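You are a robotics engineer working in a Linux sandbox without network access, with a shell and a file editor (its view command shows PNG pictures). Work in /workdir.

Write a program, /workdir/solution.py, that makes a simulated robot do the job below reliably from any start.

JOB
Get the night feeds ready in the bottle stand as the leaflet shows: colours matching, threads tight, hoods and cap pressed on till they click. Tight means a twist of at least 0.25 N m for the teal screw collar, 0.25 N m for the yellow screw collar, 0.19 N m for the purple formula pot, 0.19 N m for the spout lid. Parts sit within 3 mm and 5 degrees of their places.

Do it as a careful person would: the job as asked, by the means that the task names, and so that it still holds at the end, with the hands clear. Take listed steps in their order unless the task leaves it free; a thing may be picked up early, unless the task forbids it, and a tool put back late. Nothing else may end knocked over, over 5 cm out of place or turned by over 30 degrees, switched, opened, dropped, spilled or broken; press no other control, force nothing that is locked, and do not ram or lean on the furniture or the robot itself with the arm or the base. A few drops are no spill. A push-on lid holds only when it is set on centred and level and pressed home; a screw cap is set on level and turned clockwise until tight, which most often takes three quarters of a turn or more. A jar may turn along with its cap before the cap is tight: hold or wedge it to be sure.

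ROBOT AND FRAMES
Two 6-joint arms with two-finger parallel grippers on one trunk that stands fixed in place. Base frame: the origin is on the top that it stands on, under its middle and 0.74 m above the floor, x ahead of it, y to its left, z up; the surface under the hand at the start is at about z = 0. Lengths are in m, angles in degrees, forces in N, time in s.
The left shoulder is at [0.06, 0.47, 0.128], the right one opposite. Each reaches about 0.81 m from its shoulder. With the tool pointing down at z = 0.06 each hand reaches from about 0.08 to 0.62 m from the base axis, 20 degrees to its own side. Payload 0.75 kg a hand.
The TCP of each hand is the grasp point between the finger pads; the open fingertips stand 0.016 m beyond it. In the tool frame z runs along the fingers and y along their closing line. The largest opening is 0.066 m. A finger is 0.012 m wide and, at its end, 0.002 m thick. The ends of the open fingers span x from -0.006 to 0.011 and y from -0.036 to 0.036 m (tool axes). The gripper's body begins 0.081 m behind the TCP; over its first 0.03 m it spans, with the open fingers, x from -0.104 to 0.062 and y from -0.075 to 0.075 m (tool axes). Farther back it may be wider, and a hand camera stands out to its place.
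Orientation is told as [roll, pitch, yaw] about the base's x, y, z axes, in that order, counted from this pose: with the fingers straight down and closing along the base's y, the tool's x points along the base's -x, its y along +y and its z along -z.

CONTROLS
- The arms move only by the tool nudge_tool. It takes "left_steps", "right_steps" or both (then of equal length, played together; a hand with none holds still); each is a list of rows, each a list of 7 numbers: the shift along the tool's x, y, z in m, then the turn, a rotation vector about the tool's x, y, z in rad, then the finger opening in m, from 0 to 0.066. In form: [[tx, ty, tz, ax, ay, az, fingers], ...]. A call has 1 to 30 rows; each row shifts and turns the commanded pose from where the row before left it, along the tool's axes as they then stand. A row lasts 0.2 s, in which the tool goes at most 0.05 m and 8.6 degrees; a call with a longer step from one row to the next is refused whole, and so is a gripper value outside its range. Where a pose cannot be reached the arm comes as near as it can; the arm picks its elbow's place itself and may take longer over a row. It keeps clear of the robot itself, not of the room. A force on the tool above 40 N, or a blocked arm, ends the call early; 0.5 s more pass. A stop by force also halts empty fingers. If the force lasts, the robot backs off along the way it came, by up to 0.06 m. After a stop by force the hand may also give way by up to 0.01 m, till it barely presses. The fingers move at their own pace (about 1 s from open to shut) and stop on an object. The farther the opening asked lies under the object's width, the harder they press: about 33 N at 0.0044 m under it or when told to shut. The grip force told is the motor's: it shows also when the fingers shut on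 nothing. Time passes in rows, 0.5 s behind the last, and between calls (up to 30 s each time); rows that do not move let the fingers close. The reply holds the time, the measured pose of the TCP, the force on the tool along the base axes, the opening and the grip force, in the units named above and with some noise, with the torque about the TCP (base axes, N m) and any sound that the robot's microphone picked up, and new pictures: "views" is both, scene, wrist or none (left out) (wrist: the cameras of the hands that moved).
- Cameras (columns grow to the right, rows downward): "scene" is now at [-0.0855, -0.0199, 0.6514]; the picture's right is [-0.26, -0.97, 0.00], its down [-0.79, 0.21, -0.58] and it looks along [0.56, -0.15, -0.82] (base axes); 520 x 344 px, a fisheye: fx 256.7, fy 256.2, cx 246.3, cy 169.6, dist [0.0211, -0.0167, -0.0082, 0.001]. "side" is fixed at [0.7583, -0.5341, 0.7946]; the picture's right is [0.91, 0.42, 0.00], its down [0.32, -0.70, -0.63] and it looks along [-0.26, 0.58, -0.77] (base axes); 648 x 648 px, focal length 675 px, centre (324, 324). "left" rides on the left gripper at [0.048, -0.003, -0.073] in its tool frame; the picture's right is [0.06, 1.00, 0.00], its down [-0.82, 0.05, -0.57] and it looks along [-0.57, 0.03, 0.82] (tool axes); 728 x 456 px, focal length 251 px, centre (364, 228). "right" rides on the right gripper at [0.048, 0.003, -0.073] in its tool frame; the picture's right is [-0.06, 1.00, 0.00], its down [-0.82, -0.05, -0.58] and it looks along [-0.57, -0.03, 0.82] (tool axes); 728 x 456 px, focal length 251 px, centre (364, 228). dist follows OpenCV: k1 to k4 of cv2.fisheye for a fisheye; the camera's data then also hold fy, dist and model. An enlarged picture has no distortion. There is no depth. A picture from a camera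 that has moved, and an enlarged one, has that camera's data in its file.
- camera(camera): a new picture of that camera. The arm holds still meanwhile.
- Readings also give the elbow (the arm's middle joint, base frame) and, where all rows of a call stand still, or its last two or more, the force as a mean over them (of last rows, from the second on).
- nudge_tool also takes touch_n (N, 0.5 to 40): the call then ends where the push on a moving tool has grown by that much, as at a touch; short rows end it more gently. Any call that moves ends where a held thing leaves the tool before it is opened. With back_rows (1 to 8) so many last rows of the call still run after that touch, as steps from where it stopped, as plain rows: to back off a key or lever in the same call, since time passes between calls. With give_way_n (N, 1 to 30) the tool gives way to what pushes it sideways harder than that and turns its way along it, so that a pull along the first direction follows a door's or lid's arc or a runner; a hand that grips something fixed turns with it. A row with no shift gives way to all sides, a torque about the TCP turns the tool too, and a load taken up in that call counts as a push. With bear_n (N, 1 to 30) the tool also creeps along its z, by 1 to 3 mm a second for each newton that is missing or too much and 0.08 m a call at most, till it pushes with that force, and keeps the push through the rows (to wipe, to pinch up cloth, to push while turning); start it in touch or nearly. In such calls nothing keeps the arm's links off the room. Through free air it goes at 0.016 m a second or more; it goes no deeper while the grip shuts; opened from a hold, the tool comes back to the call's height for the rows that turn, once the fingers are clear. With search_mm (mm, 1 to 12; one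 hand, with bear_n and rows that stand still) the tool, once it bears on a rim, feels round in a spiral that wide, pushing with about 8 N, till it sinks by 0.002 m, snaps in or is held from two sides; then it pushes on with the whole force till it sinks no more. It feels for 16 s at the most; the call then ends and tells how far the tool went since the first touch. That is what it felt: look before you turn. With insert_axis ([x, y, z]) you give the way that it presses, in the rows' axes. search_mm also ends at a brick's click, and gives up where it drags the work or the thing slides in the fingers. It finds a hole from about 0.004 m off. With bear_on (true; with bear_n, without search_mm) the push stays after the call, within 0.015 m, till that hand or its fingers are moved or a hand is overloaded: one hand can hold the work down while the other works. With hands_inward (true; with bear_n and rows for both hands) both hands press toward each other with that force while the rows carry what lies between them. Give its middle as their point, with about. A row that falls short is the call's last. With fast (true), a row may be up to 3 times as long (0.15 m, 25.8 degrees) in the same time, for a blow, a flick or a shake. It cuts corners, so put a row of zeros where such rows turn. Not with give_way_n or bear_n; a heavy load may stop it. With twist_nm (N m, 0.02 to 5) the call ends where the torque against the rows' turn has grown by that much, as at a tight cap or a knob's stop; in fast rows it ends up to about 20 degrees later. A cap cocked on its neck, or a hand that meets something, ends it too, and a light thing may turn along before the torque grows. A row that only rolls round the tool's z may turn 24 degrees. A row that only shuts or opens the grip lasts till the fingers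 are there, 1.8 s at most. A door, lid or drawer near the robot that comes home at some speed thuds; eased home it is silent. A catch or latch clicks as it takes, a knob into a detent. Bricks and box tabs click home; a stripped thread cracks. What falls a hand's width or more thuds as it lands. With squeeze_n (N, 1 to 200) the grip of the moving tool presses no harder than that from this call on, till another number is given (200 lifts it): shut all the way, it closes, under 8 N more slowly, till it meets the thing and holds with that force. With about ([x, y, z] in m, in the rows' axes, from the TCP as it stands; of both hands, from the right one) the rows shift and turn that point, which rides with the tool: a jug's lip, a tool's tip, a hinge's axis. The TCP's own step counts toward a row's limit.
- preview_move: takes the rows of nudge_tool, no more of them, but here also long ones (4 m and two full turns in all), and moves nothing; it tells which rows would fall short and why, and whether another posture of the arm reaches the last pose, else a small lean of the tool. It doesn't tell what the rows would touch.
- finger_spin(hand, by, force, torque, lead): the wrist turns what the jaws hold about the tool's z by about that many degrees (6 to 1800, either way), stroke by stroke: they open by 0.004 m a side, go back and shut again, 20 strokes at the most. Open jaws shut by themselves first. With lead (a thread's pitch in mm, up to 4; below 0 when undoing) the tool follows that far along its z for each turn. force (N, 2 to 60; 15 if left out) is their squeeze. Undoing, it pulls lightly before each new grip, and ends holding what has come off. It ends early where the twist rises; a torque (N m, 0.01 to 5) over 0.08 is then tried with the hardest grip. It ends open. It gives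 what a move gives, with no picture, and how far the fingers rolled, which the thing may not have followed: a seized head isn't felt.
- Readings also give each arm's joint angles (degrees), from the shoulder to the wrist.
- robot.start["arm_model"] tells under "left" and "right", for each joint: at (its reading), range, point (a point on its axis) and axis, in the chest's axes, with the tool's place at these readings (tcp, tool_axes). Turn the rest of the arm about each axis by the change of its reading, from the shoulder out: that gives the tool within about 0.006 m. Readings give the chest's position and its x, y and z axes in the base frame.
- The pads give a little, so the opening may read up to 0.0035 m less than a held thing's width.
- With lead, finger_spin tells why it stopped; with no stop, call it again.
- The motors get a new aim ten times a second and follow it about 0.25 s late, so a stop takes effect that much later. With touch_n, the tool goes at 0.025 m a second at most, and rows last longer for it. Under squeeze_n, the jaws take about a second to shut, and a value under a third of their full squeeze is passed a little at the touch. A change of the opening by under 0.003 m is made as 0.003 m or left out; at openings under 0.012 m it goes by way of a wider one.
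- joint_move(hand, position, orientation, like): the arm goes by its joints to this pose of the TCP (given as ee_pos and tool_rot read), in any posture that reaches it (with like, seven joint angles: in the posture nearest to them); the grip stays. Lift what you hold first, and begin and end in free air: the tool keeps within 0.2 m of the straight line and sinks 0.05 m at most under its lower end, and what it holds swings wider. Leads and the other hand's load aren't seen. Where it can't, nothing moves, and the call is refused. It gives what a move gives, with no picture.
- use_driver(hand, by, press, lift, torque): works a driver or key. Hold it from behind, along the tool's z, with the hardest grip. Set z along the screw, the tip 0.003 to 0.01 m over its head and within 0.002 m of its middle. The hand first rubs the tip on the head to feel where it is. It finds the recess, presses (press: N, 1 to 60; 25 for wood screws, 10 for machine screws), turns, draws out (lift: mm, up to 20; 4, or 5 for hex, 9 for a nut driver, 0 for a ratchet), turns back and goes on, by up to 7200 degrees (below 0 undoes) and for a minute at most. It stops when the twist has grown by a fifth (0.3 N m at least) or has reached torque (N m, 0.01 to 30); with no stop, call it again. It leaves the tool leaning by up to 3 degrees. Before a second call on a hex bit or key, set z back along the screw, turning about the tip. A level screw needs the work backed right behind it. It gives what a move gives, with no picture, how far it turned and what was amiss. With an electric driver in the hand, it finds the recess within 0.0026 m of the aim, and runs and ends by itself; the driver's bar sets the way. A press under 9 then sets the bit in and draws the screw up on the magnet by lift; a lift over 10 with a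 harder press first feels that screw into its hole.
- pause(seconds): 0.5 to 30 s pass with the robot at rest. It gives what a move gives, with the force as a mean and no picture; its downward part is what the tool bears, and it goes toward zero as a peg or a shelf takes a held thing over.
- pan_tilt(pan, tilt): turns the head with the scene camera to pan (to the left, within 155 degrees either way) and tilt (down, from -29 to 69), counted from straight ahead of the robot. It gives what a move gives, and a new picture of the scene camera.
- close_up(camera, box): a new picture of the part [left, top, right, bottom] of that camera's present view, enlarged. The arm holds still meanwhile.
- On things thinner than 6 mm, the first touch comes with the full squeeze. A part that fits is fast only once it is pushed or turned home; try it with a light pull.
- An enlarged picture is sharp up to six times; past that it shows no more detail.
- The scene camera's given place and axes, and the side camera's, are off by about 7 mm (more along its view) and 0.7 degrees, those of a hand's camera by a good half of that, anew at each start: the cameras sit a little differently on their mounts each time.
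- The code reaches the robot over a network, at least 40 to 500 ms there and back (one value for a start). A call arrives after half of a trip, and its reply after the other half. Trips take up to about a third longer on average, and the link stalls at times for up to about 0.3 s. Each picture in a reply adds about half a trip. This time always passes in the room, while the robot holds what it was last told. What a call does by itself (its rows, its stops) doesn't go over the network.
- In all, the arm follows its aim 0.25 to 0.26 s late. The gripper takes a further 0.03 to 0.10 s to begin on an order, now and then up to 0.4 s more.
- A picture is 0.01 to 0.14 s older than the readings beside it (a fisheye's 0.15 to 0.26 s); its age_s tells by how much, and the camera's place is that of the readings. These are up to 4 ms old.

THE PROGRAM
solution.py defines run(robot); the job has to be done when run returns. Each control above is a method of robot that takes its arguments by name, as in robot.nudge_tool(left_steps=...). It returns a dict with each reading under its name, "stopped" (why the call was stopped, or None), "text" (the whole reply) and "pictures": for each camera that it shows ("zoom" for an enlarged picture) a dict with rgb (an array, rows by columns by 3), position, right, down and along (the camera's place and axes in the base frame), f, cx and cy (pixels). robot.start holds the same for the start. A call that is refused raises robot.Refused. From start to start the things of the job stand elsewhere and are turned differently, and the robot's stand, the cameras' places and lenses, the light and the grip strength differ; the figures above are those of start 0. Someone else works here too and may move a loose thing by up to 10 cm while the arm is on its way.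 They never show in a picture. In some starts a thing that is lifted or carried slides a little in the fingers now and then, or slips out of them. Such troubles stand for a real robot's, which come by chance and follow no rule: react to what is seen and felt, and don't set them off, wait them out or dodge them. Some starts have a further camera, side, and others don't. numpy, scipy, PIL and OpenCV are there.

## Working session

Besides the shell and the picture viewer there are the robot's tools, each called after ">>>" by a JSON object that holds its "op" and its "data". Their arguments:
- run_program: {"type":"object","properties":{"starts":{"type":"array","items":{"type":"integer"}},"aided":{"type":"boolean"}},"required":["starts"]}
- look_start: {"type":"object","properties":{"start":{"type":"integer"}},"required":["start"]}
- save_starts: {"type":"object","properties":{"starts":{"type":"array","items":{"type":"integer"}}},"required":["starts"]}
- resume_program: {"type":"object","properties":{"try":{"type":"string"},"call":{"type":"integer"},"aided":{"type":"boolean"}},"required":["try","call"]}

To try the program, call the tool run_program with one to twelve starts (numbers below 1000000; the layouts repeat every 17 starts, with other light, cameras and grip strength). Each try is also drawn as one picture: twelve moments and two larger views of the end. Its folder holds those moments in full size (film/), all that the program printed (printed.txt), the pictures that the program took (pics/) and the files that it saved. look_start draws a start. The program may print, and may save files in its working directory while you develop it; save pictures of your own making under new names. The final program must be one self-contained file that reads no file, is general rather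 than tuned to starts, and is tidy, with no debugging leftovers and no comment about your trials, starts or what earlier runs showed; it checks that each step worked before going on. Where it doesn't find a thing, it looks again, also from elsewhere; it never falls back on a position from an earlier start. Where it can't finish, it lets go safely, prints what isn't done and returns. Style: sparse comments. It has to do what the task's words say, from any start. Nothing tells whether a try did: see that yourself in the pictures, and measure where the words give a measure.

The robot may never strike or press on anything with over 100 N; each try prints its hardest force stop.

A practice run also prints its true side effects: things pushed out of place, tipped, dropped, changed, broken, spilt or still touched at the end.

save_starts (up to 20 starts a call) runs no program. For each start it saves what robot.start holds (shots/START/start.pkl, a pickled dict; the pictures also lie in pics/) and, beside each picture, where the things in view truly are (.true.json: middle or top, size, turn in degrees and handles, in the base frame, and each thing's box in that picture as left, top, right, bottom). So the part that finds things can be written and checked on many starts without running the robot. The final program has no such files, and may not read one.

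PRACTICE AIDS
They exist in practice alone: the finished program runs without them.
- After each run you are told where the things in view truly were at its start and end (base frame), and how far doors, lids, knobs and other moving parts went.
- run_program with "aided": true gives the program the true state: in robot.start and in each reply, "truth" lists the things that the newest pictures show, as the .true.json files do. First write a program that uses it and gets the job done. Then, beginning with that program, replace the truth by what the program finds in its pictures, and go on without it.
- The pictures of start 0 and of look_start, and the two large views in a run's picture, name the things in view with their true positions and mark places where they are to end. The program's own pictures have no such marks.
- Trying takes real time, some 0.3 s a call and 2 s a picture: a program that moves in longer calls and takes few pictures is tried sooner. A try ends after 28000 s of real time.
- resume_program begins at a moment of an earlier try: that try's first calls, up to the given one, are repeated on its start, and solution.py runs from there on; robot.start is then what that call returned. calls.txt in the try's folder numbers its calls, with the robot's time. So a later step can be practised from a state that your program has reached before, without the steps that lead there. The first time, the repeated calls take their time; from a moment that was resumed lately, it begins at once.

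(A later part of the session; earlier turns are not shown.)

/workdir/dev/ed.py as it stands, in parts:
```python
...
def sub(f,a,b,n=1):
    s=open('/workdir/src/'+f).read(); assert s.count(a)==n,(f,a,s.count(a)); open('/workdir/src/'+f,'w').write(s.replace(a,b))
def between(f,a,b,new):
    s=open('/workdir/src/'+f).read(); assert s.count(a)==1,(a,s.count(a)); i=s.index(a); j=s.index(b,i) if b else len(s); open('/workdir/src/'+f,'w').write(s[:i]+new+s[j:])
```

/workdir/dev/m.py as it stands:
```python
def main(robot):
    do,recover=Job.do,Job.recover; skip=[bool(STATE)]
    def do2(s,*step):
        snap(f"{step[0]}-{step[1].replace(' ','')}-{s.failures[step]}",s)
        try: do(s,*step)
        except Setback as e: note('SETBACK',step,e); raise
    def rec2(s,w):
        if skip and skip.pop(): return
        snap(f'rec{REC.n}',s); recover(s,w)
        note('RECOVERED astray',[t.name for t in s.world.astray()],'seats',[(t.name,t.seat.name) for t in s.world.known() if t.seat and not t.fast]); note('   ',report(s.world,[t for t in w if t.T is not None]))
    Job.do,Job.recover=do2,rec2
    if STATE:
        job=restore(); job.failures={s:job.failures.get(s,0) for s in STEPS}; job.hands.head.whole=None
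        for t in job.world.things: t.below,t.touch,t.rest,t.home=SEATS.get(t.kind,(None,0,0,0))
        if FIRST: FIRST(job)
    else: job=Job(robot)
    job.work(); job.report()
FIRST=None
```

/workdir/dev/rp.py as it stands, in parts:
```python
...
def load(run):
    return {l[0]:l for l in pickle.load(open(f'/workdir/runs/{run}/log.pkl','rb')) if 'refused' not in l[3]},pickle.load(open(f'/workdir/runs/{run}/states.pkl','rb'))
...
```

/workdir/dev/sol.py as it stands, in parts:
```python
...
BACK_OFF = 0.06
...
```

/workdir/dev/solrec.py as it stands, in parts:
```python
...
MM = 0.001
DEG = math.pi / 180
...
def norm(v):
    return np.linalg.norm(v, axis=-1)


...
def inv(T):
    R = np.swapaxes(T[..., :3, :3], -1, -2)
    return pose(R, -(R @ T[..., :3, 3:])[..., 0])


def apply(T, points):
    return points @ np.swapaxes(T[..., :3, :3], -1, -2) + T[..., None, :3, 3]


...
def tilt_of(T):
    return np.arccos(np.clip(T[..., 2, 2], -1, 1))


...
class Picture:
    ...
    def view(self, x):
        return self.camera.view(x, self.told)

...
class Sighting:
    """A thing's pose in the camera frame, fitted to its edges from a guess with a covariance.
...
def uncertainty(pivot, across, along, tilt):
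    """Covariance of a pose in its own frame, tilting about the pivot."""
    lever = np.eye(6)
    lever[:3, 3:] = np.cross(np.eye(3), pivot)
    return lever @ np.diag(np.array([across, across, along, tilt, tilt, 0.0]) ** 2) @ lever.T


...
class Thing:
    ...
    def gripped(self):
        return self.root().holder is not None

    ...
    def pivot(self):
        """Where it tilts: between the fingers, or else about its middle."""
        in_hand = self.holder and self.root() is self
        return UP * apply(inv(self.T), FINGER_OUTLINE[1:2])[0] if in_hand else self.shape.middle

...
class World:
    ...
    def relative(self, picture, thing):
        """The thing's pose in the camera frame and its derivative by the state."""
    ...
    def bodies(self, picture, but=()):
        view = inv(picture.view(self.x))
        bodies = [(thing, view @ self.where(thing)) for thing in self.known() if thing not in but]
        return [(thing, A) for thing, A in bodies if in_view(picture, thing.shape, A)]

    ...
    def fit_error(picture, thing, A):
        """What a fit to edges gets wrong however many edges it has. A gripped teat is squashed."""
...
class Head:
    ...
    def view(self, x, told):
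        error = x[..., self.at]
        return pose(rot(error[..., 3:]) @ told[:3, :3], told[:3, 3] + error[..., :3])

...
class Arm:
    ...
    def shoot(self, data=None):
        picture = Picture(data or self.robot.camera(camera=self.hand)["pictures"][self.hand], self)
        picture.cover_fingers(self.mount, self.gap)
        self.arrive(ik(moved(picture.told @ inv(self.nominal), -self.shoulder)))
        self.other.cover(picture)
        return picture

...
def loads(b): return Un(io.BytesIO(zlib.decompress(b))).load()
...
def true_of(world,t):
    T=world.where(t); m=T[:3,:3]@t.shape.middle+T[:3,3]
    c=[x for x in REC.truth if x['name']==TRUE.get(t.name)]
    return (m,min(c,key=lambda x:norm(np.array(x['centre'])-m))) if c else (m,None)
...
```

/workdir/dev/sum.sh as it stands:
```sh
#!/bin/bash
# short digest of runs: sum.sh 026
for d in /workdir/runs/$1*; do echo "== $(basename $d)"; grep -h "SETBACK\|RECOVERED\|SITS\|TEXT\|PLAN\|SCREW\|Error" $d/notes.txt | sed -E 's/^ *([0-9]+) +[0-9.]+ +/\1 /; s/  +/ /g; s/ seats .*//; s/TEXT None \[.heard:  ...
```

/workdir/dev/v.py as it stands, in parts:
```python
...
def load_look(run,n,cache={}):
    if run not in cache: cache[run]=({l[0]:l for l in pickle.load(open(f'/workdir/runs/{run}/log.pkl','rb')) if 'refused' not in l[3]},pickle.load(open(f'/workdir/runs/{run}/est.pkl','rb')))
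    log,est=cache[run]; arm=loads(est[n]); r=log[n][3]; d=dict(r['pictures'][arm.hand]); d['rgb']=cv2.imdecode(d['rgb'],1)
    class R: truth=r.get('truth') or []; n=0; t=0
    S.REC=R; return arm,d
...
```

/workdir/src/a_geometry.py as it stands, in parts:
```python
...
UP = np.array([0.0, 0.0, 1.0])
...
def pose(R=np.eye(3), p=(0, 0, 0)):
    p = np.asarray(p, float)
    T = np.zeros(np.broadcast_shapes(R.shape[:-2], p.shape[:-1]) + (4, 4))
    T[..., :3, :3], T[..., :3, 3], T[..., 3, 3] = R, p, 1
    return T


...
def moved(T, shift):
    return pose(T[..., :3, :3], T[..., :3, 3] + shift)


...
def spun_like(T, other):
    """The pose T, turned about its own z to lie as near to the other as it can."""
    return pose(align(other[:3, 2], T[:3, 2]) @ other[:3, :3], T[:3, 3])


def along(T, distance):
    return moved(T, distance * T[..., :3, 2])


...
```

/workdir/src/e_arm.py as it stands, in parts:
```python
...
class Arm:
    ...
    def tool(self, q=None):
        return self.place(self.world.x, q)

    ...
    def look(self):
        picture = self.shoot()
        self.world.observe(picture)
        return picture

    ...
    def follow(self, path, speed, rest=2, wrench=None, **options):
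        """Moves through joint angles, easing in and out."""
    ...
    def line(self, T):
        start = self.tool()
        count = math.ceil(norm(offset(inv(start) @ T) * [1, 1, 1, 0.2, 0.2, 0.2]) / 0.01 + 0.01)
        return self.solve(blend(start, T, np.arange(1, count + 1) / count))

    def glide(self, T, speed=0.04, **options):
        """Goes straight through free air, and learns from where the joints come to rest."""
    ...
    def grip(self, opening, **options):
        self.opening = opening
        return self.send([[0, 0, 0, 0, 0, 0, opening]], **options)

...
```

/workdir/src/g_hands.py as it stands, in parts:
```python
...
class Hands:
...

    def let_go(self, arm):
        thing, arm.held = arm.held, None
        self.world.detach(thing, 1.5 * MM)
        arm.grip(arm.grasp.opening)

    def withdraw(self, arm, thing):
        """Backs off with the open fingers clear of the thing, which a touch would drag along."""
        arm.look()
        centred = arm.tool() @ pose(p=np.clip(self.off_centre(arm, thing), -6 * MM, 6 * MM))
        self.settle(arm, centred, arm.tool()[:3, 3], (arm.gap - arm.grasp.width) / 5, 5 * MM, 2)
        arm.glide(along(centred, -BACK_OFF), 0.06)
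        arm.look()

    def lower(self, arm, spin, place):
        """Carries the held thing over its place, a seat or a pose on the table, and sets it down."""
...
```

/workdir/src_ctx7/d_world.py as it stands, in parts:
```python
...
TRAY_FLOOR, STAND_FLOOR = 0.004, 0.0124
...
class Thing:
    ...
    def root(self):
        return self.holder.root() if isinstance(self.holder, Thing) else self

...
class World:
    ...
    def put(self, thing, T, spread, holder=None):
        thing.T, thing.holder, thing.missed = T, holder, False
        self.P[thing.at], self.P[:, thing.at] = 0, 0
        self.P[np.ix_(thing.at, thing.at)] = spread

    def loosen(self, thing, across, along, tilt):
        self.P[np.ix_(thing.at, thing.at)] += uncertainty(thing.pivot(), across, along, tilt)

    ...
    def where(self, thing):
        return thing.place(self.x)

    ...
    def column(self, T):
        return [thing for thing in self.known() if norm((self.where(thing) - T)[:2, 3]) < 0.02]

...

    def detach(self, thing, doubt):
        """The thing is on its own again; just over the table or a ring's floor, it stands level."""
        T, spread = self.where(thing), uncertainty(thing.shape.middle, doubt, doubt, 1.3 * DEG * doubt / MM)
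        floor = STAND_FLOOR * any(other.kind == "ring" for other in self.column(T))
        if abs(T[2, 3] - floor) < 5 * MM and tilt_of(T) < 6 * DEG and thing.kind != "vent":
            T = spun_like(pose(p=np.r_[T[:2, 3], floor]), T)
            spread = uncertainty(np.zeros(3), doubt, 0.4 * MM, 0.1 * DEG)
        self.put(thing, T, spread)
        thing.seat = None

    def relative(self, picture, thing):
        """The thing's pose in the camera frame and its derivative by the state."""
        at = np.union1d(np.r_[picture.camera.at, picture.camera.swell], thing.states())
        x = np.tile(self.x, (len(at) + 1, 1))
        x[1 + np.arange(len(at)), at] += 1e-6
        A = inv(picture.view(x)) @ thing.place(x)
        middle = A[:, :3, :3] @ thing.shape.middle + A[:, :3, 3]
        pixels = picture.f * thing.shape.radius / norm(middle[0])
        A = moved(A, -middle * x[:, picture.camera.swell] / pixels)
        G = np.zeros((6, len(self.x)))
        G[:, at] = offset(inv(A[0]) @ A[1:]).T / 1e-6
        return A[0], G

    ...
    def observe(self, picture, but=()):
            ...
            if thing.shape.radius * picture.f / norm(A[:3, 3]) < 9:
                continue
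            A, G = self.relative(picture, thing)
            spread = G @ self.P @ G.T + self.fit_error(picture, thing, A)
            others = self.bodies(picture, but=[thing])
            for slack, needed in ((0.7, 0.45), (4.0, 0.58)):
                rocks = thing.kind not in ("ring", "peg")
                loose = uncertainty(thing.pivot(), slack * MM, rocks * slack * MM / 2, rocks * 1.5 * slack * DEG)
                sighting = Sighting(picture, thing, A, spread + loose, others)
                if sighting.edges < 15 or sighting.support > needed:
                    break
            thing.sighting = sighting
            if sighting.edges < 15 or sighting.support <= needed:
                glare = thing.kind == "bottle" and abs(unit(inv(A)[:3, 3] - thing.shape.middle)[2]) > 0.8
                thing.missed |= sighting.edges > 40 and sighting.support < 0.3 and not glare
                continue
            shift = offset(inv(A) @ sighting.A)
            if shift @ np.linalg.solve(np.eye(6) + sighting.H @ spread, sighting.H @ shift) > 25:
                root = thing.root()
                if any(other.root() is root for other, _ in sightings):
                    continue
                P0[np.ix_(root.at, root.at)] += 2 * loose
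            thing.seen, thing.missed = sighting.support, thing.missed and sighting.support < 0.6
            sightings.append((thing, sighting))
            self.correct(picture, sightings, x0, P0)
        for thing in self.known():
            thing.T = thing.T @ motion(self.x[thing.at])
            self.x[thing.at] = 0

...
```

View /workdir/dev/m.png

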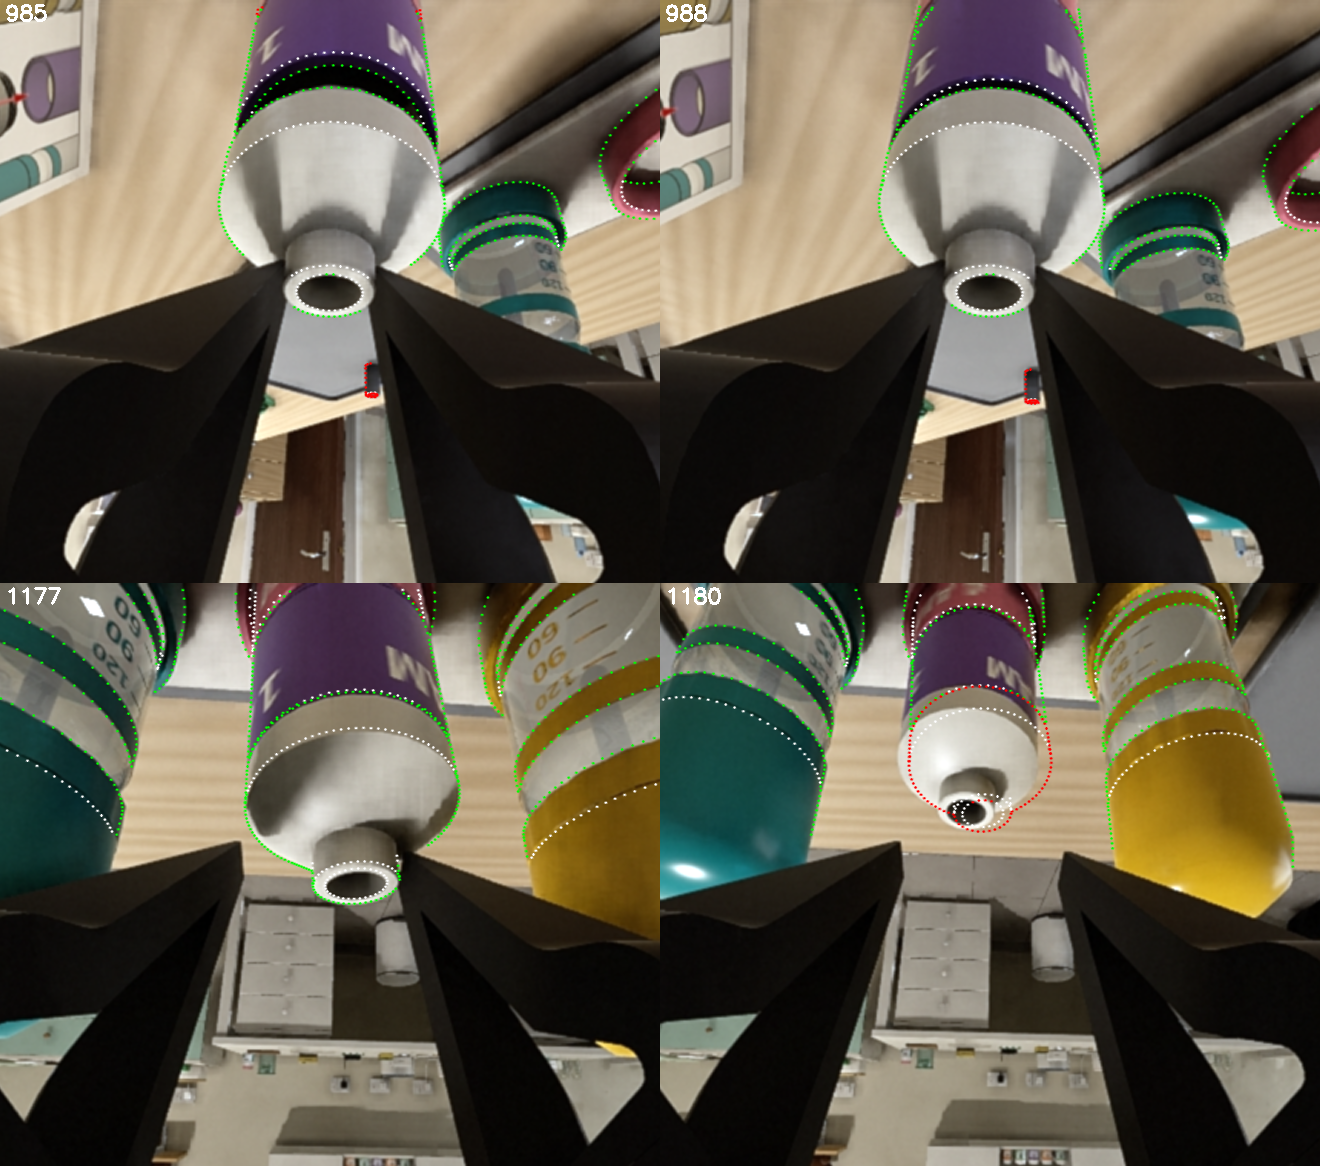

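```bash
cd /workdir/dev; cat > ob.py <<'E'
# replay all wrist looks; logs both hypotheses for each thing with their tilt against the truth
import sys,pickle,glob,solrec as S
from solrec import *
from v import load_look
out=[]
for run in sys.argv[2:]:
    est=pickle.load(open(f'/workdir/runs/{run}/est.pkl','rb'))
    for n in sorted(est):
        if run.endswith('39') and n>797: break
        try:
            if not isinstance(loads(est[n]),Arm): continue
        except Exception:
            class R: truth=[];n=0;t=0
            S.REC=R
            if not isinstance(loads(est[n]),Arm): continue
        arm,d=load_look(run,n); p=arm.shoot(d); w=arm.world; C=p.view(w.x); rec=[]
        for thing,A in w.bodies(p):
            if thing.kind in('ring','peg') or thing.shape.radius*p.f/norm(A[:3,3])<9: continue
            m,x=true_of(w,thing)
            if not x or norm(m-x['centre'])>.04: continue
            A,G=w.relative(p,thing); spread=G@w.P@G.T+w.fit_error(p,thing,A); others=w.bodies(p,but=[thing]); r=[]
            for slack in(.7,4.):
                s=Sighting(p,thing,A,spread+uncertainty(thing.pivot(),slack*MM,slack*MM/2,1.5*slack*DEG),others)
                dm=apply(s.A,thing.shape.middle[None])[0]-apply(A,thing.shape.middle[None])[0]
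                r+=[s.support,s.edges,tilt_of(C@s.A)/DEG,norm(dm)/MM,tilt_of(inv(A)@s.A)/DEG]
                if s.support>.76 or s.edges<15: r+=[np.nan]*5*(slack<1); break
            out.append((run,n,thing.name,thing.gripped(),tilt_of(C@A)/DEG,x['tilt'],*r))
pickle.dump(out,open(sys.argv[1],'wb'))
E
export OMP_NUM_THREADS=1 OPENBLAS_NUM_THREADS=1; (timeout 560 python ob.py ob1.pkl 029_start34 029_start35 028_start8 028_start13 > d1.txt 2>&1 &); time timeout 560 python ob.py ob2.pkl 029_start43 029_start39 028_start11 028_start16; sleep 5; cat d1.txt; ls -la ob*.pkl
```

```text
-rw-r--r-- 1 agent agent 1729009 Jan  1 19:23 ob2.pkl
real	3m18.418s
user	3m14.094s
sys	0m1.966s
```

```bash
cd /workdir/dev; sleep 25; cat > ob_an.py <<'E'
import pickle,numpy as np
o=pickle.load(open('ob1.pkl','rb'))+pickle.load(open('ob2.pkl','rb')); print(len(o))
a=np.array([r[3:] for r in o],float) # grip, t0, true, s1,e1,t1,d1,r1, s2,e2,t2,d2,r2
g,t0,tt,s1,e1,t1,d1,r1,s2,e2,t2,d2,r2=a.T
two=~np.isnan(s2)&(e1>=15)&(e2>=15); er1,er2=np.abs(t1-tt),np.abs(t2-tt)
print('two',two.sum())
def rep(name,use2,use1):
    use1=use1&~use2; ok=e1>=15
    print(name,'use2',use2.sum(),'bad2',(use2&(er2>3.5)).sum(),'bad1',(use1&ok&(er1>3)).sum(),'missed fix',(two&~use2&(er1>3)&(er2<2)).sum())
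rep('old',two&(s1<=.45)&(s2>.58),s1>.45)
for m in(.08,.12,.16):
  for b in(.58,.64):
    for k in(0,.012,.02):
        rep(f'{m} {b} {k}',two&(s2>s1+m)&(s2>b+k*np.maximum(t2-np.maximum(t0,0),0)*(1-g)),s1>.45)
for i in np.nonzero(two&(s2>s1+.12)&(s2>.58)&(er2>3.5))[0][:45]: print(o[i][0][4:],o[i][1],o[i][2],*np.round(a[i,:3],0),'|',*np.round(a[i,3:6],2),'|',*np.round(a[i,8:12],2))
E
python ob_an.py
```

```text
19386
two 2884
old use2 11 bad2 2 bad1 194 missed fix 7
0.08 0.58 0 use2 93 bad2 53 bad1 188 missed fix 7
0.08 0.58 0.012 use2 73 bad2 33 bad1 190 missed fix 7
0.08 0.58 0.02 use2 65 bad2 25 bad1 192 missed fix 7
0.08 0.64 0 use2 84 bad2 48 bad1 189 missed fix 7
0.08 0.64 0.012 use2 64 bad2 29 bad1 191 missed fix 7
0.08 0.64 0.02 use2 48 bad2 13 bad1 193 missed fix 7
0.12 0.58 0 use2 40 bad2 22 bad1 191 missed fix 7
0.12 0.58 0.012 use2 29 bad2 11 bad1 192 missed fix 7
0.12 0.58 0.02 use2 23 bad2 5 bad1 193 missed fix 7
0.12 0.64 0 use2 36 bad2 19 bad1 192 missed fix 7
0.12 0.64 0.012 use2 25 bad2 8 bad1 193 missed fix 7
0.12 0.64 0.02 use2 21 bad2 4 bad1 193 missed fix 7
0.16 0.58 0 use2 20 bad2 7 bad1 193 missed fix 7
0.16 0.58 0.012 use2 18 bad2 5 bad1 193 missed fix 7
0.16 0.58 0.02 use2 15 bad2 2 bad1 193 missed fix 7
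0.16 0.64 0 use2 19 bad2 7 bad1 193 missed fix 7
0.16 0.64 0.012 use2 15 bad2 3 bad1 193 missed fix 7
0.16 0.64 0.02 use2 14 bad2 2 bad1 193 missed fix 7
start34 123 teal hood 0.0 0.0 0.0 | 0.67 39.0 1.72 | 0.83 39.0 14.88 4.28
start34 681 yellow collar 0.0 0.0 0.0 | 0.54 32.0 2.61 | 0.7 27.0 16.48 5.68
start34 985 purple top pot 0.0 0.0 0.0 | 0.52 77.0 0.43 | 0.66 91.0 13.95 7.94
start34 1134 teal collar 0.0 0.0 0.0 | 0.59 27.0 0.38 | 0.76 25.0 10.52 3.54
start35 714 yellow collar 0.0 0.0 0.0 | 0.55 39.0 1.62 | 0.74 34.0 15.09 8.15
start35 1039 pink base pot 1.0 1.0 0.0 | 0.0 15.0 0.67 | 0.68 15.0 3.51 2.42
start35 1167 teal collar 0.0 0.0 0.0 | 0.62 22.0 0.41 | 0.76 22.0 9.59 4.29
start8 213 white lid 0.0 0.0 0.0 | 0.47 20.0 0.3 | 0.6 19.0 6.33 11.18
start8 258 teal collar 0.0 0.0 0.0 | 0.52 21.0 1.44 | 0.64 20.0 9.31 1.13
start13 49 blue vent 0.0 74.0 75.0 | 0.56 28.0 72.94 | 0.69 29.0 68.59 6.05
start13 258 yellow hood 0.0 0.0 0.0 | 0.59 32.0 0.28 | 0.75 33.0 17.29 3.43
start13 264 yellow hood 0.0 0.0 0.0 | 0.61 34.0 0.39 | 0.75 32.0 18.9 5.41
start13 270 yellow hood 0.0 0.0 0.0 | 0.55 22.0 1.0 | 0.7 28.0 11.89 4.89
start43 104 cream teat 0.0 0.0 0.0 | 0.59 40.0 4.78 | 0.75 44.0 9.71 3.18
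start43 227 teal collar 0.0 0.0 0.0 | 0.61 20.0 0.69 | 0.77 18.0 6.68 1.89
start43 654 teal bottle 0.0 0.0 0.0 | 0.35 26.0 0.19 | 0.8 24.0 17.8 2.65
start43 690 yellow bottle 0.0 0.0 0.0 | 0.51 20.0 0.19 | 0.63 16.0 16.59 4.69
start43 988 purple top pot 0.0 0.0 0.0 | 0.47 49.0 3.47 | 0.6 85.0 10.65 6.8
start43 1009 purple top pot 0.0 9.0 0.0 | 0.58 95.0 7.56 | 0.74 91.0 3.95 7.77
start16 483 white lid 0.0 0.0 0.0 | 0.56 39.0 0.65 | 0.69 28.0 9.52 6.45
start16 1051 pink base pot 0.0 0.0 0.0 | 0.63 18.0 1.04 | 0.79 15.0 5.16 7.56
start16 1063 teal collar 0.0 0.0 0.0 | 0.62 24.0 0.4 | 0.76 25.0 9.4 4.08
```

```bash
cd /workdir/dev; python - <<'E'
from ed import *
sub('d_world.py','''                sighting = Sighting(picture, thing, A, spread + loose, others)
                if sighting.edges < 15 or sighting.support > needed:
                    break
''','''                sighting = Sighting(picture, thing, A, spread + loose, others)
                if slack > 1 and not thing.gripped():
                    needed += max(tilt_of(picture.view(self.x) @ sighting.A) - tilt_of(self.where(thing)), 0)
                if sighting.edges < 15 or sighting.support > needed:
                    break
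''')
sub('d_world.py','''            thing.seen, thing.missed = sighting.support, thing.missed and sighting.support < 0.6
''','''            thing.seen, thing.missed = sighting.support, thing.missed and sighting.support < 0.6
            thing.root().missed &= sighting.support < 0.72
''')
between('d_world.py','    def detach(self, thing, doubt):','    def relative(','''    def levelled(self, T):
        """Where a thing stands once it is left alone just over the table or a ring's floor; else None."""
        floor = STAND_FLOOR * any(other.kind == "ring" for other in self.column(T))
        if abs(T[2, 3] - floor) < 5 * MM and tilt_of(T) < 6 * DEG:
            return spun_like(pose(p=np.r_[T[:2, 3], floor]), T)
        return None

    def detach(self, thing, doubt):
        T = self.where(thing)
        if thing.kind != "vent" and (level := self.levelled(T)) is not None:
            self.put(thing, level, uncertainty(np.zeros(3), doubt, 0.4 * MM, 0.1 * DEG))
        else:
            self.put(thing, T, uncertainty(thing.shape.middle, doubt, doubt, 1.3 * DEG * doubt / MM))
        thing.seat = None

    def rock_back(self, T):
        """Jars at this place that a finger has tilted come upright again."""
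        for jar in self.column(T):
            if jar.below == "ring" and not jar.holder and tilt_of(jar.T) > 1.3 * DEG:
                if (level := self.levelled(jar.T)) is not None:
                    jar.T = level
                    self.loosen(jar, MM, 0.3 * MM, 0.3 * DEG)

''')
sub('g_hands.py','''    def let_go(self, arm):
        thing, arm.held = arm.held, None
        self.world.detach(thing, 1.5 * MM)
        arm.grip(arm.grasp.opening)
''','''    def let_go(self, arm):
        """The hand rises as it opens, since fingertips that bear on the thing would drag it aside."""
        self.world.detach(arm.held, 1.5 * MM)
        arm.held, arm.opening = None, arm.grasp.opening
        arm.follow(arm.line(moved(arm.tool(), UP * 1.5 * MM)), 0.03, rest=4)
''')
sub('g_hands.py','''        arm.glide(along(centred, -BACK_OFF), 0.06)
        arm.look()
''','''        arm.glide(along(centred, -BACK_OFF), 0.06)
        self.world.rock_back(self.world.where(thing))
        arm.look()
''')
E
./build.sh m.py; python - <<'E'
import glob,re
# thread ends and torque peaks of run 029
E
for r in 34 35 43; do python ramp.py 029_start$r 2>&1 | cut -c1-220 | head -12; done; cat ramp.py | head -30
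```

```text
2137 solution.py
Traceback (most recent call last):
  File "/workdir/dev/ramp.py", line 14, in <module>
    i=np.nonzero(y>y.max()-12)[0][0]; rows=[k for k in range(i-2,min(i+22,len(y))) if s[k,0] in strokes][:int(sys.argv[2])]
                                                                                                              ~~~~~~~~^^^
IndexError: list index out of range
Traceback (most recent call last):
  File "/workdir/dev/ramp.py", line 14, in <module>
    i=np.nonzero(y>y.max()-12)[0][0]; rows=[k for k in range(i-2,min(i+22,len(y))) if s[k,0] in strokes][:int(sys.argv[2])]
                                                                                                              ~~~~~~~~^^^
IndexError: list index out of range
Traceback (most recent call last):
  File "/workdir/dev/ramp.py", line 14, in <module>
    i=np.nonzero(y>y.max()-12)[0][0]; rows=[k for k in range(i-2,min(i+22,len(y))) if s[k,0] in strokes][:int(sys.argv[2])]
                                                                                                              ~~~~~~~~^^^
IndexError: list index out of range
import pickle,sys,numpy as np,glob
pairs={'spout lid':'purple formula pot','purple formula pot':'pink formula pot','teal screw collar':'teal feeding bottle','yellow screw collar':'yellow feeding bottle'}
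for d in sorted(glob.glob(f'/workdir/runs/{sys.argv[1]}*')):
    log=pickle.load(open(d+'/log.pkl','rb')); S={k:[] for k in pairs}
    strokes={int(l.split()[0]) for l in open(d+'/notes.txt') if ' stroke -' in l}
    for l in log:
        r=l[3]; tr={t['name']:t for t in r.get('truth') or []}
        for a,b in pairs.items():
            if a in tr and b in tr and np.hypot(*(np.array(tr[a]['centre'])-tr[b]['centre'])[:2])<.005:
                S[a].append((l[0],tr[a]['yaw']-tr[b]['yaw'],(tr[a]['centre'][2]-tr[b]['centre'][2])*1000,r.get('left_wrist_torque',[0]*3)[2],r.get('right_wrist_torque',[0]*3)[2],'left_steps' in l[2]))
    for a,s in S.items():
        if not s: continue
        s=np.array(s); s=s[s[:,2]<s[-1,2]+7.5]; y=np.degrees(np.unwrap(np.radians(s[:,1]))); y=y[0]-y
        i=np.nonzero(y>y.max()-12)[0][0]; rows=[k for k in range(i-2,min(i+22,len(y))) if s[k,0] in strokes][:int(sys.argv[2])]
        print(d[-7:],a[:6],' '.join(f'{y[k]:.0f}:{s[k,3 if s[k,5] else 4]*100:.0f}/{-s[k,4 if s[k,5] else 3]*100:.0f}' for k in rows))
```

```bash
cd /workdir/dev; python ramp.py 029 9 2>&1 | cut -c1-150; python yaw.py 029 2>&1 | cut -c1-200 | head -20
```

```text
start34 spout  704:47/11 708:44/10 712:50/15 716:51/18 719:55/23 721:87/60 720:93/60
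start34 purple 708:38/18 712:48/22 714:43/31 716:53/32 717:46/20 717:47/19 720:66/35
start34 teal s 710:12/-8 714:14/2 718:15/-0 722:29/17 725:55/35 726:50/33 727:43/39 727:53/32 727:53/32
start34 yellow 710:22/-1 714:19/1 718:21/4 722:37/9 724:42/31 726:64/51 727:65/54
start35 spout  705:36/5 709:45/7 713:47/15 717:50/17 720:66/28 721:77/44 720:50/44
start35 purple 710:47/11 714:53/22 715:50/25 717:47/33 719:48/16 720:81/46
start35 teal s 711:20/-3 715:23/-2 723:40/9 725:55/27 727:60/39 728:40/25 728:41/27 728:28/21 728:28/15
start35 yellow 712:-9/-7 716:16/6 720:24/1 723:35/5 724:24/3 725:49/34 726:49/48 728:61/49
start39 purple 
start39 teal s 711:13/6 715:15/4 719:25/1 722:33/11 726:43/29 727:50/30 727:66/42 729:83/57
start39 yellow 705:12/11 710:19/-3 713:19/6 717:25/12 720:44/30 721:57/30 722:56/37 723:69/58 724:69/46
start43 spout  702:42/9 706:43/7 710:50/13 714:57/19 715:58/19 718:57/22 720:76/42 720:41/29 720:49/29
start43 purple 708:43/32 709:40/34 712:43/22 713:48/31 715:48/28 716:53/28 718:52/35
start43 teal s 709:12/5 713:-15/-12 717:18/4 720:24/6 722:15/-1 723:40/16 727:62/35 727:44/32 728:41/30
start43 yellow 710:20/-3 714:20/-4 718:19/-3 720:24/19 724:41/23 724:34/37 724:34/26 724:28/23 724:36/26
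029_start34 spout  721 max 721 dz 40.0->36.0 | purple 720 max 721 dz 42.0->38.0 | teal s 728 max 728 dz 54.0->47.0 | yellow 727 max 728 dz 54.0->47.0
029_start35 spout  720 max 721 dz 40.0->36.0 | purple 720 max 720 dz 42.0->38.0 | teal s 728 max 729 dz 54.0->47.0 | yellow 728 max 729 dz 54.0->47.0
029_start39 purple -1 max 0 dz -45.0->-45.0 | teal s 729 max 729 dz 54.0->47.0 | yellow 723 max 724 dz 54.0->47.0
029_start43 spout  720 max 720 dz 40.0->36.0 | purple 721 max 721 dz 42.0->38.0 | teal s 728 max 728 dz 53.0->47.0 | yellow 728 max 729 dz 54.0->47.0
```

>>> {"op": "run_program", "data": {"starts": [39,44,48,49], "aided": true}}

```text
start 39: the program ran to its end; ended at 2385 s after 1333 calls; force stops 0; side effects: none; picture: runs/030_start39/film.png
truly, at the start (base frame, m): bottle stand middle [0.533, 0.04, 0.018], turned 97.0 degrees; teal feeding bottle middle [0.434, -0.337, 0.054], turned 94.0 degrees; vent tube middle [0.574, -0.257, 0.045], turned -177.0 degrees; silicone teat middle [0.506, -0.252, 0.024], turned 4.0 degrees; yellow feeding bottle middle [0.428, -0.257, 0.054], turned 134.0 degrees; vent tube middle [0.434, -0.16, 0.018], turned 93.0 degrees; silicone teat middle [0.5, -0.172, 0.024], turned 4.0 degrees; pink formula pot middle [0.551, -0.328, 0.025], turned 94.0 degrees; teal screw collar middle [0.606, 0.25, 0.014], turned 0.0 degrees; teal bottle hood middle [0.45, 0.25, 0.031], turned 0.0 degrees; yellow screw collar middle [0.606, 0.33, 0.014], turned 0.0 degrees; yellow bottle hood middle [0.45, 0.33, 0.031], turned 0.0 degrees; purple formula pot middle [0.458, 0.41, 0.029], turned 90.0 degrees; spout lid middle [0.567, 0.41, 0.023], turned 90.0 degrees; spout cap middle [0.528, 0.29, 0.012],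 turned 0.0 degrees; night feed leaflet middle [0.182, 0.044, 0.133], turned 96.0 degrees
truly, at the end (base frame, m): bottle stand middle [0.533, 0.04, 0.018], turned 97.0 degrees; teal feeding bottle middle [0.543, -0.044, 0.062], turned 127.0 degrees; vent tube middle [0.543, -0.045, 0.084], turned -152.0 degrees; silicone teat middle [0.521, 0.124, 0.134], turned 102.0 degrees; yellow feeding bottle middle [0.521, 0.124, 0.062], turned 89.0 degrees; vent tube middle [0.521, 0.124, 0.084], turned -168.0 degrees; silicone teat middle [0.543, -0.045, 0.134], turned 5.0 degrees; pink formula pot middle [0.533, 0.04, 0.033], turned 170.0 degrees; teal screw collar middle [0.543, -0.044, 0.109], turned -50.0 degrees; teal bottle hood middle [0.543, -0.044, 0.138], turned -71.0 degrees; yellow screw collar middle [0.521, 0.124, 0.109], turned -31.0 degrees; yellow bottle hood middle [0.521, 0.124, 0.138], turned -59.0 degrees; purple formula pot middle [0.533, 0.04, 0.071], turned 85.0 degrees; spout lid middle [0.533, 0.04, 0.107], turned 92.0 degrees; spout cap middle [0.533, 0.04, 0.124], turned -8.0 degrees; green toddler t-shirt middle [0.501, -0.52, 0.022], its own corners (two of the hem, then the upper outer ends) [[0.455, -0.464, 0.016], [0.487, -0.467, 0.001], [0.472, -0.523, 0.001], [0.604, -0.466, 0.001]], the middle of its top edge [0.516, -0.554, 0.004], 23% lying open
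The yellow bottle is not where it was; looking again.
The cream teat does not go down; looking again.
The night feeds are ready.

start 44: the program ran to its end; ended at 2022 s after 1268 calls; force stops 0; side effects: none; picture: runs/030_start44/film.png
truly, at the start (base frame, m): bottle stand middle [0.508, 0.05, 0.018], turned 90.0 degrees; teal feeding bottle middle [0.457, -0.345, 0.054], turned 91.0 degrees; vent tube middle [0.463, -0.16, 0.015], turned 171.0 degrees; silicone teat middle [0.534, -0.263, 0.024], turned 1.0 degrees; yellow feeding bottle middle [0.369, -0.212, 0.05], turned -11.0 degrees; vent tube middle [0.595, -0.147, 0.015], turned 144.0 degrees; silicone teat middle [0.532, -0.183, 0.024], turned 1.0 degrees; pink formula pot middle [0.574, -0.342, 0.025], turned 91.0 degrees; teal screw collar middle [0.602, 0.252, 0.014], turned 2.0 degrees; teal bottle hood middle [0.446, 0.247, 0.031], turned 2.0 degrees; yellow screw collar middle [0.599, 0.331, 0.014], turned 2.0 degrees; yellow bottle hood middle [0.444, 0.327, 0.031], turned 2.0 degrees; purple formula pot middle [0.449, 0.407, 0.029], turned 92.0 degrees; spout lid middle [0.558, 0.41, 0.023], turned 92.0 degrees; spout cap middle [0.523, 0.289, 0.012], turned 2.0 degrees; night feed leaflet middle [0.179, 0.028, 0.133], turned 89.0 degrees
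truly, at the end (base frame, m): bottle stand middle [0.508, 0.05, 0.018], turned 90.0 degrees; teal feeding bottle middle [0.507, -0.035, 0.062], turned 118.0 degrees; vent tube middle [0.507, -0.035, 0.084], turned -170.0 degrees; silicone teat middle [0.506, -0.035, 0.134], turned 20.0 degrees; yellow feeding bottle middle [0.508, 0.136, 0.062], turned -35.0 degrees; vent tube middle [0.508, 0.136, 0.084], turned 21.0 degrees; silicone teat middle [0.507, 0.136, 0.134], turned 33.0 degrees; pink formula pot middle [0.508, 0.05, 0.033], turned -167.0 degrees; teal screw collar middle [0.507, -0.035, 0.109], turned -59.0 degrees; teal bottle hood middle [0.507, -0.035, 0.138], turned -72.0 degrees; yellow screw collar middle [0.508, 0.136, 0.109], turned -24.0 degrees; yellow bottle hood middle [0.508, 0.136, 0.138], turned -54.0 degrees; purple formula pot middle [0.508, 0.05, 0.071], turned 64.0 degrees; spout lid middle [0.508, 0.05, 0.107], turned 92.0 degrees; spout cap middle [0.508, 0.05, 0.124], turned -52.0 degrees; green toddler t-shirt middle [0.501, -0.52, 0.022], its own corners (two of the hem, then the upper outer ends) [[0.455, -0.464, 0.016], [0.487, -0.467, 0.001], [0.472, -0.523, 0.001], [0.604, -0.466, 0.001]], the middle of its top edge [0.516, -0.554, 0.004], 23% lying open
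The purple top pot is not where it was; looking again.
The night feeds are ready.

start 48: the program ran to its end; ended at 2191 s after 1255 calls; force stops 0; side effects: none; picture: runs/030_start48/film.png
truly, at the start (base frame, m): bottle stand middle [0.508, 0.05, 0.018], turned 90.0 degrees; teal feeding bottle middle [0.45, -0.31, 0.054], turned 90.0 degrees; vent tube middle [0.448, -0.129, 0.017], turned -65.0 degrees; silicone teat middle [0.528, -0.23, 0.024], turned 0.0 degrees; yellow feeding bottle middle [0.455, -0.239, 0.054], turned -84.0 degrees; vent tube middle [0.612, -0.215, 0.018], turned 40.0 degrees; silicone teat middle [0.512, -0.136, 0.024], turned 91.0 degrees; pink formula pot middle [0.567, -0.31, 0.025], turned 90.0 degrees; teal screw collar middle [0.585, 0.246, 0.014], turned 0.0 degrees; teal bottle hood middle [0.429, 0.245, 0.031], turned 0.0 degrees; yellow screw collar middle [0.585, 0.326, 0.014], turned 0.0 degrees; yellow bottle hood middle [0.429, 0.325, 0.031], turned 0.0 degrees; purple formula pot middle [0.437, 0.405, 0.029], turned 90.0 degrees; spout lid middle [0.546, 0.406, 0.023], turned 90.0 degrees; spout cap middle [0.507, 0.286, 0.012], turned 0.0 degrees; night feed leaflet middle [0.173, -0.039, 0.133], turned 88.0 degrees
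truly, at the end (base frame, m): bottle stand middle [0.504, 0.051, 0.018], turned 91.0 degrees; teal feeding bottle middle [0.505, -0.035, 0.062], turned 62.0 degrees; vent tube middle [0.505, -0.035, 0.084], turned 126.0 degrees; silicone teat middle [0.504, 0.136, 0.134], turned 69.0 degrees; yellow feeding bottle middle [0.504, 0.136, 0.062], turned -94.0 degrees; vent tube middle [0.504, 0.136, 0.084], turned -174.0 degrees; silicone teat middle [0.505, -0.035, 0.134], turned 93.0 degrees; pink formula pot middle [0.505, 0.052, 0.033], turned -177.0 degrees; teal screw collar middle [0.505, -0.035, 0.109], turned -51.0 degrees; teal bottle hood middle [0.505, -0.035, 0.138], turned -65.0 degrees; yellow screw collar middle [0.504, 0.136, 0.109], turned -24.0 degrees; yellow bottle hood middle [0.504, 0.136, 0.138], turned -50.0 degrees; purple formula pot middle [0.505, 0.052, 0.071], turned 99.0 degrees; spout lid middle [0.505, 0.052, 0.107], turned 101.0 degrees; spout cap middle [0.505, 0.052, 0.124], turned -47.0 degrees; green toddler t-shirt middle [0.501, -0.52, 0.022], its own corners (two of the hem, then the upper outer ends) [[0.455, -0.464, 0.016], [0.487, -0.467, 0.001], [0.472, -0.523, 0.001], [0.604, -0.466, 0.001]], the middle of its top edge [0.516, -0.554, 0.004], 23% lying open
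The right arm stopped in row 6 (right hand): the held thing left the tool; looking again.
The right arm stopped in row 7 (right hand): the held thing left the tool; looking again.
The night feeds are ready.

start 49: the program ran to its end; ended at 1888 s after 1182 calls; force stops 0; side effects: none; picture: runs/030_start49/film.png
truly, at the start (base frame, m): bottle stand middle [0.529, 0.058, 0.018], turned 90.0 degrees; teal feeding bottle middle [0.432, -0.312, 0.054], turned 82.0 degrees; vent tube middle [0.598, -0.254, 0.045], turned -8.0 degrees; silicone teat middle [0.52, -0.243, 0.024], turned -8.0 degrees; yellow feeding bottle middle [0.443, -0.232, 0.054], turned 122.0 degrees; vent tube middle [0.609, -0.174, 0.045], turned -8.0 degrees; silicone teat middle [0.469, -0.144, 0.024], turned -69.0 degrees; pink formula pot middle [0.548, -0.328, 0.025], turned 82.0 degrees; teal screw collar middle [0.604, 0.264, 0.014], turned 3.0 degrees; teal bottle hood middle [0.448, 0.256, 0.031], turned 3.0 degrees; yellow screw collar middle [0.6, 0.344, 0.014], turned 3.0 degrees; yellow bottle hood middle [0.444, 0.336, 0.031], turned 3.0 degrees; purple formula pot middle [0.448, 0.416, 0.029], turned 93.0 degrees; spout lid middle [0.557, 0.422, 0.023], turned 93.0 degrees; spout cap middle [0.524, 0.3, 0.012], turned 3.0 degrees; night feed leaflet middle [0.182, -0.045, 0.133], turned 96.0 degrees
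truly, at the end (base frame, m): bottle stand middle [0.528, 0.058, 0.018], turned 90.0 degrees; teal feeding bottle middle [0.529, -0.027, 0.062], turned 104.0 degrees; vent tube middle [0.529, -0.027, 0.084], turned 5.0 degrees; silicone teat middle [0.529, 0.143, 0.134], turned 59.0 degrees; yellow feeding bottle middle [0.529, 0.143, 0.062], turned 87.0 degrees; vent tube middle [0.529, 0.143, 0.084], turned -17.0 degrees; silicone teat middle [0.529, -0.027, 0.134], turned -85.0 degrees; pink formula pot middle [0.528, 0.058, 0.033], turned 163.0 degrees; teal screw collar middle [0.529, -0.027, 0.109], turned -59.0 degrees; teal bottle hood middle [0.529, -0.027, 0.138], turned -63.0 degrees; yellow screw collar middle [0.529, 0.143, 0.109], turned -27.0 degrees; yellow bottle hood middle [0.529, 0.143, 0.138], turned -50.0 degrees; purple formula pot middle [0.528, 0.058, 0.071], turned 89.0 degrees; spout lid middle [0.528, 0.058, 0.107], turned 83.0 degrees; spout cap middle [0.528, 0.058, 0.124], turned -9.0 degrees; green toddler t-shirt middle [0.501, -0.52, 0.022], its own corners (two of the hem, then the upper outer ends) [[0.455, -0.464, 0.016], [0.487, -0.467, 0.001], [0.472, -0.523, 0.001], [0.604, -0.466, 0.001]], the middle of its top edge [0.516, -0.554, 0.004], 23% lying open
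The night feeds are ready.
```

```bash
cd /workdir/dev; cat > st.py <<'E'
# when the stand (or a named thing) moved
import pickle,sys,glob,numpy as np
name=sys.argv[2] if len(sys.argv)>2 else 'bottle stand'
for d in sorted(glob.glob(f'/workdir/runs/{sys.argv[1]}*')):
    last=None; out=[]
    for l in pickle.load(open(d+'/log.pkl','rb')):
        for t in l[3].get('truth') or []:
            if t['name']==name:
                c=np.r_[np.array(t['centre'])*1000,t['yaw']]
                if last is None: last=c
                if np.abs(c-last).max()>1.5: out.append(f'{l[0]}:{(c-last).round().astype(int).tolist()}'); last=c
    print(d[-11:],*out[:14])
E
python st.py 030; python st.py 029; python st.py 028; for r in 39 44 48 49; do ./sum.sh 030_start$r | tr '|' '\n' | grep -B1 -A1 "SETBACK" | cut -c1-100| paste -sd'|'; done; python yaw.py 030 | cut -c1-170
```

```text
030_start39
030_start44
030_start48 820:[-4, 1, 0, 1]
030_start49
029_start34
029_start35
029_start39 798:[-37, 2, 34, 4] 799:[-2, 0, -3, 0] 800:[-119, 373, -28, 1] 849:[-2, 0, -1, 0] 873:[-2, -1, 2, 0] 874:[2, 1, -2, 0]
029_start43
028_start11
028_start13
028_start16
/028_start8
55:bottle r60 w40 19|60 SETBACK ('yellow', 'start') the yellow bottle is not where it was|66 RECOVERED astray []|--|162:teat r55 w31 13|282 SETBACK ('yellow', 'teat') the cream teat does not go down|315 RECOVERED astray []
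873:top pot l25 w54 23|876 SETBACK ('pink', 'top pot') the purple top pot is not where it was|881 RECOVERED astray []
35 TEXT stopped in row 6 (right hand): the held thing left the tool; the commanded pose is now the m|35 SETBACK ('teal', 'start') the right arm stopped in row 6 (right hand): the held thing left the to|42 RECOVERED astray []|--|55 TEXT stopped in row 7 (right hand): the held thing left the tool; the commanded pose is now the m|55 SETBACK ('teal', 'start') the right arm stopped in row 7 (right hand): the held thing left the to|62 RECOVERED astray []

030_start39 spout  720 max 721 dz 40.0->36.0 | purple 720 max 721 dz 42.0->38.0 | teal s 727 max 728 dz 54.0->47.0 | yellow 728 max 729 dz 53.0->47.0
030_start44 spout  721 max 721 dz 40.0->36.0 | purple 720 max 721 dz 42.0->38.0 | teal s 730 max 730 dz 53.0->47.0 | yellow 727 max 727 dz 53.0->47.0
030_start48 spout  720 max 720 dz 40.0->36.0 | purple 720 max 721 dz 42.0->38.0 | teal s 728 max 729 dz 53.0->47.0 | yellow 727 max 728 dz 54.0->47.0
030_start49 spout  720 max 721 dz 41.0->36.0 | purple 720 max 720 dz 42.0->38.0 | teal s 730 max 730 dz 54.0->47.0 | yellow 727 max 728 dz 54.0->47.0
```

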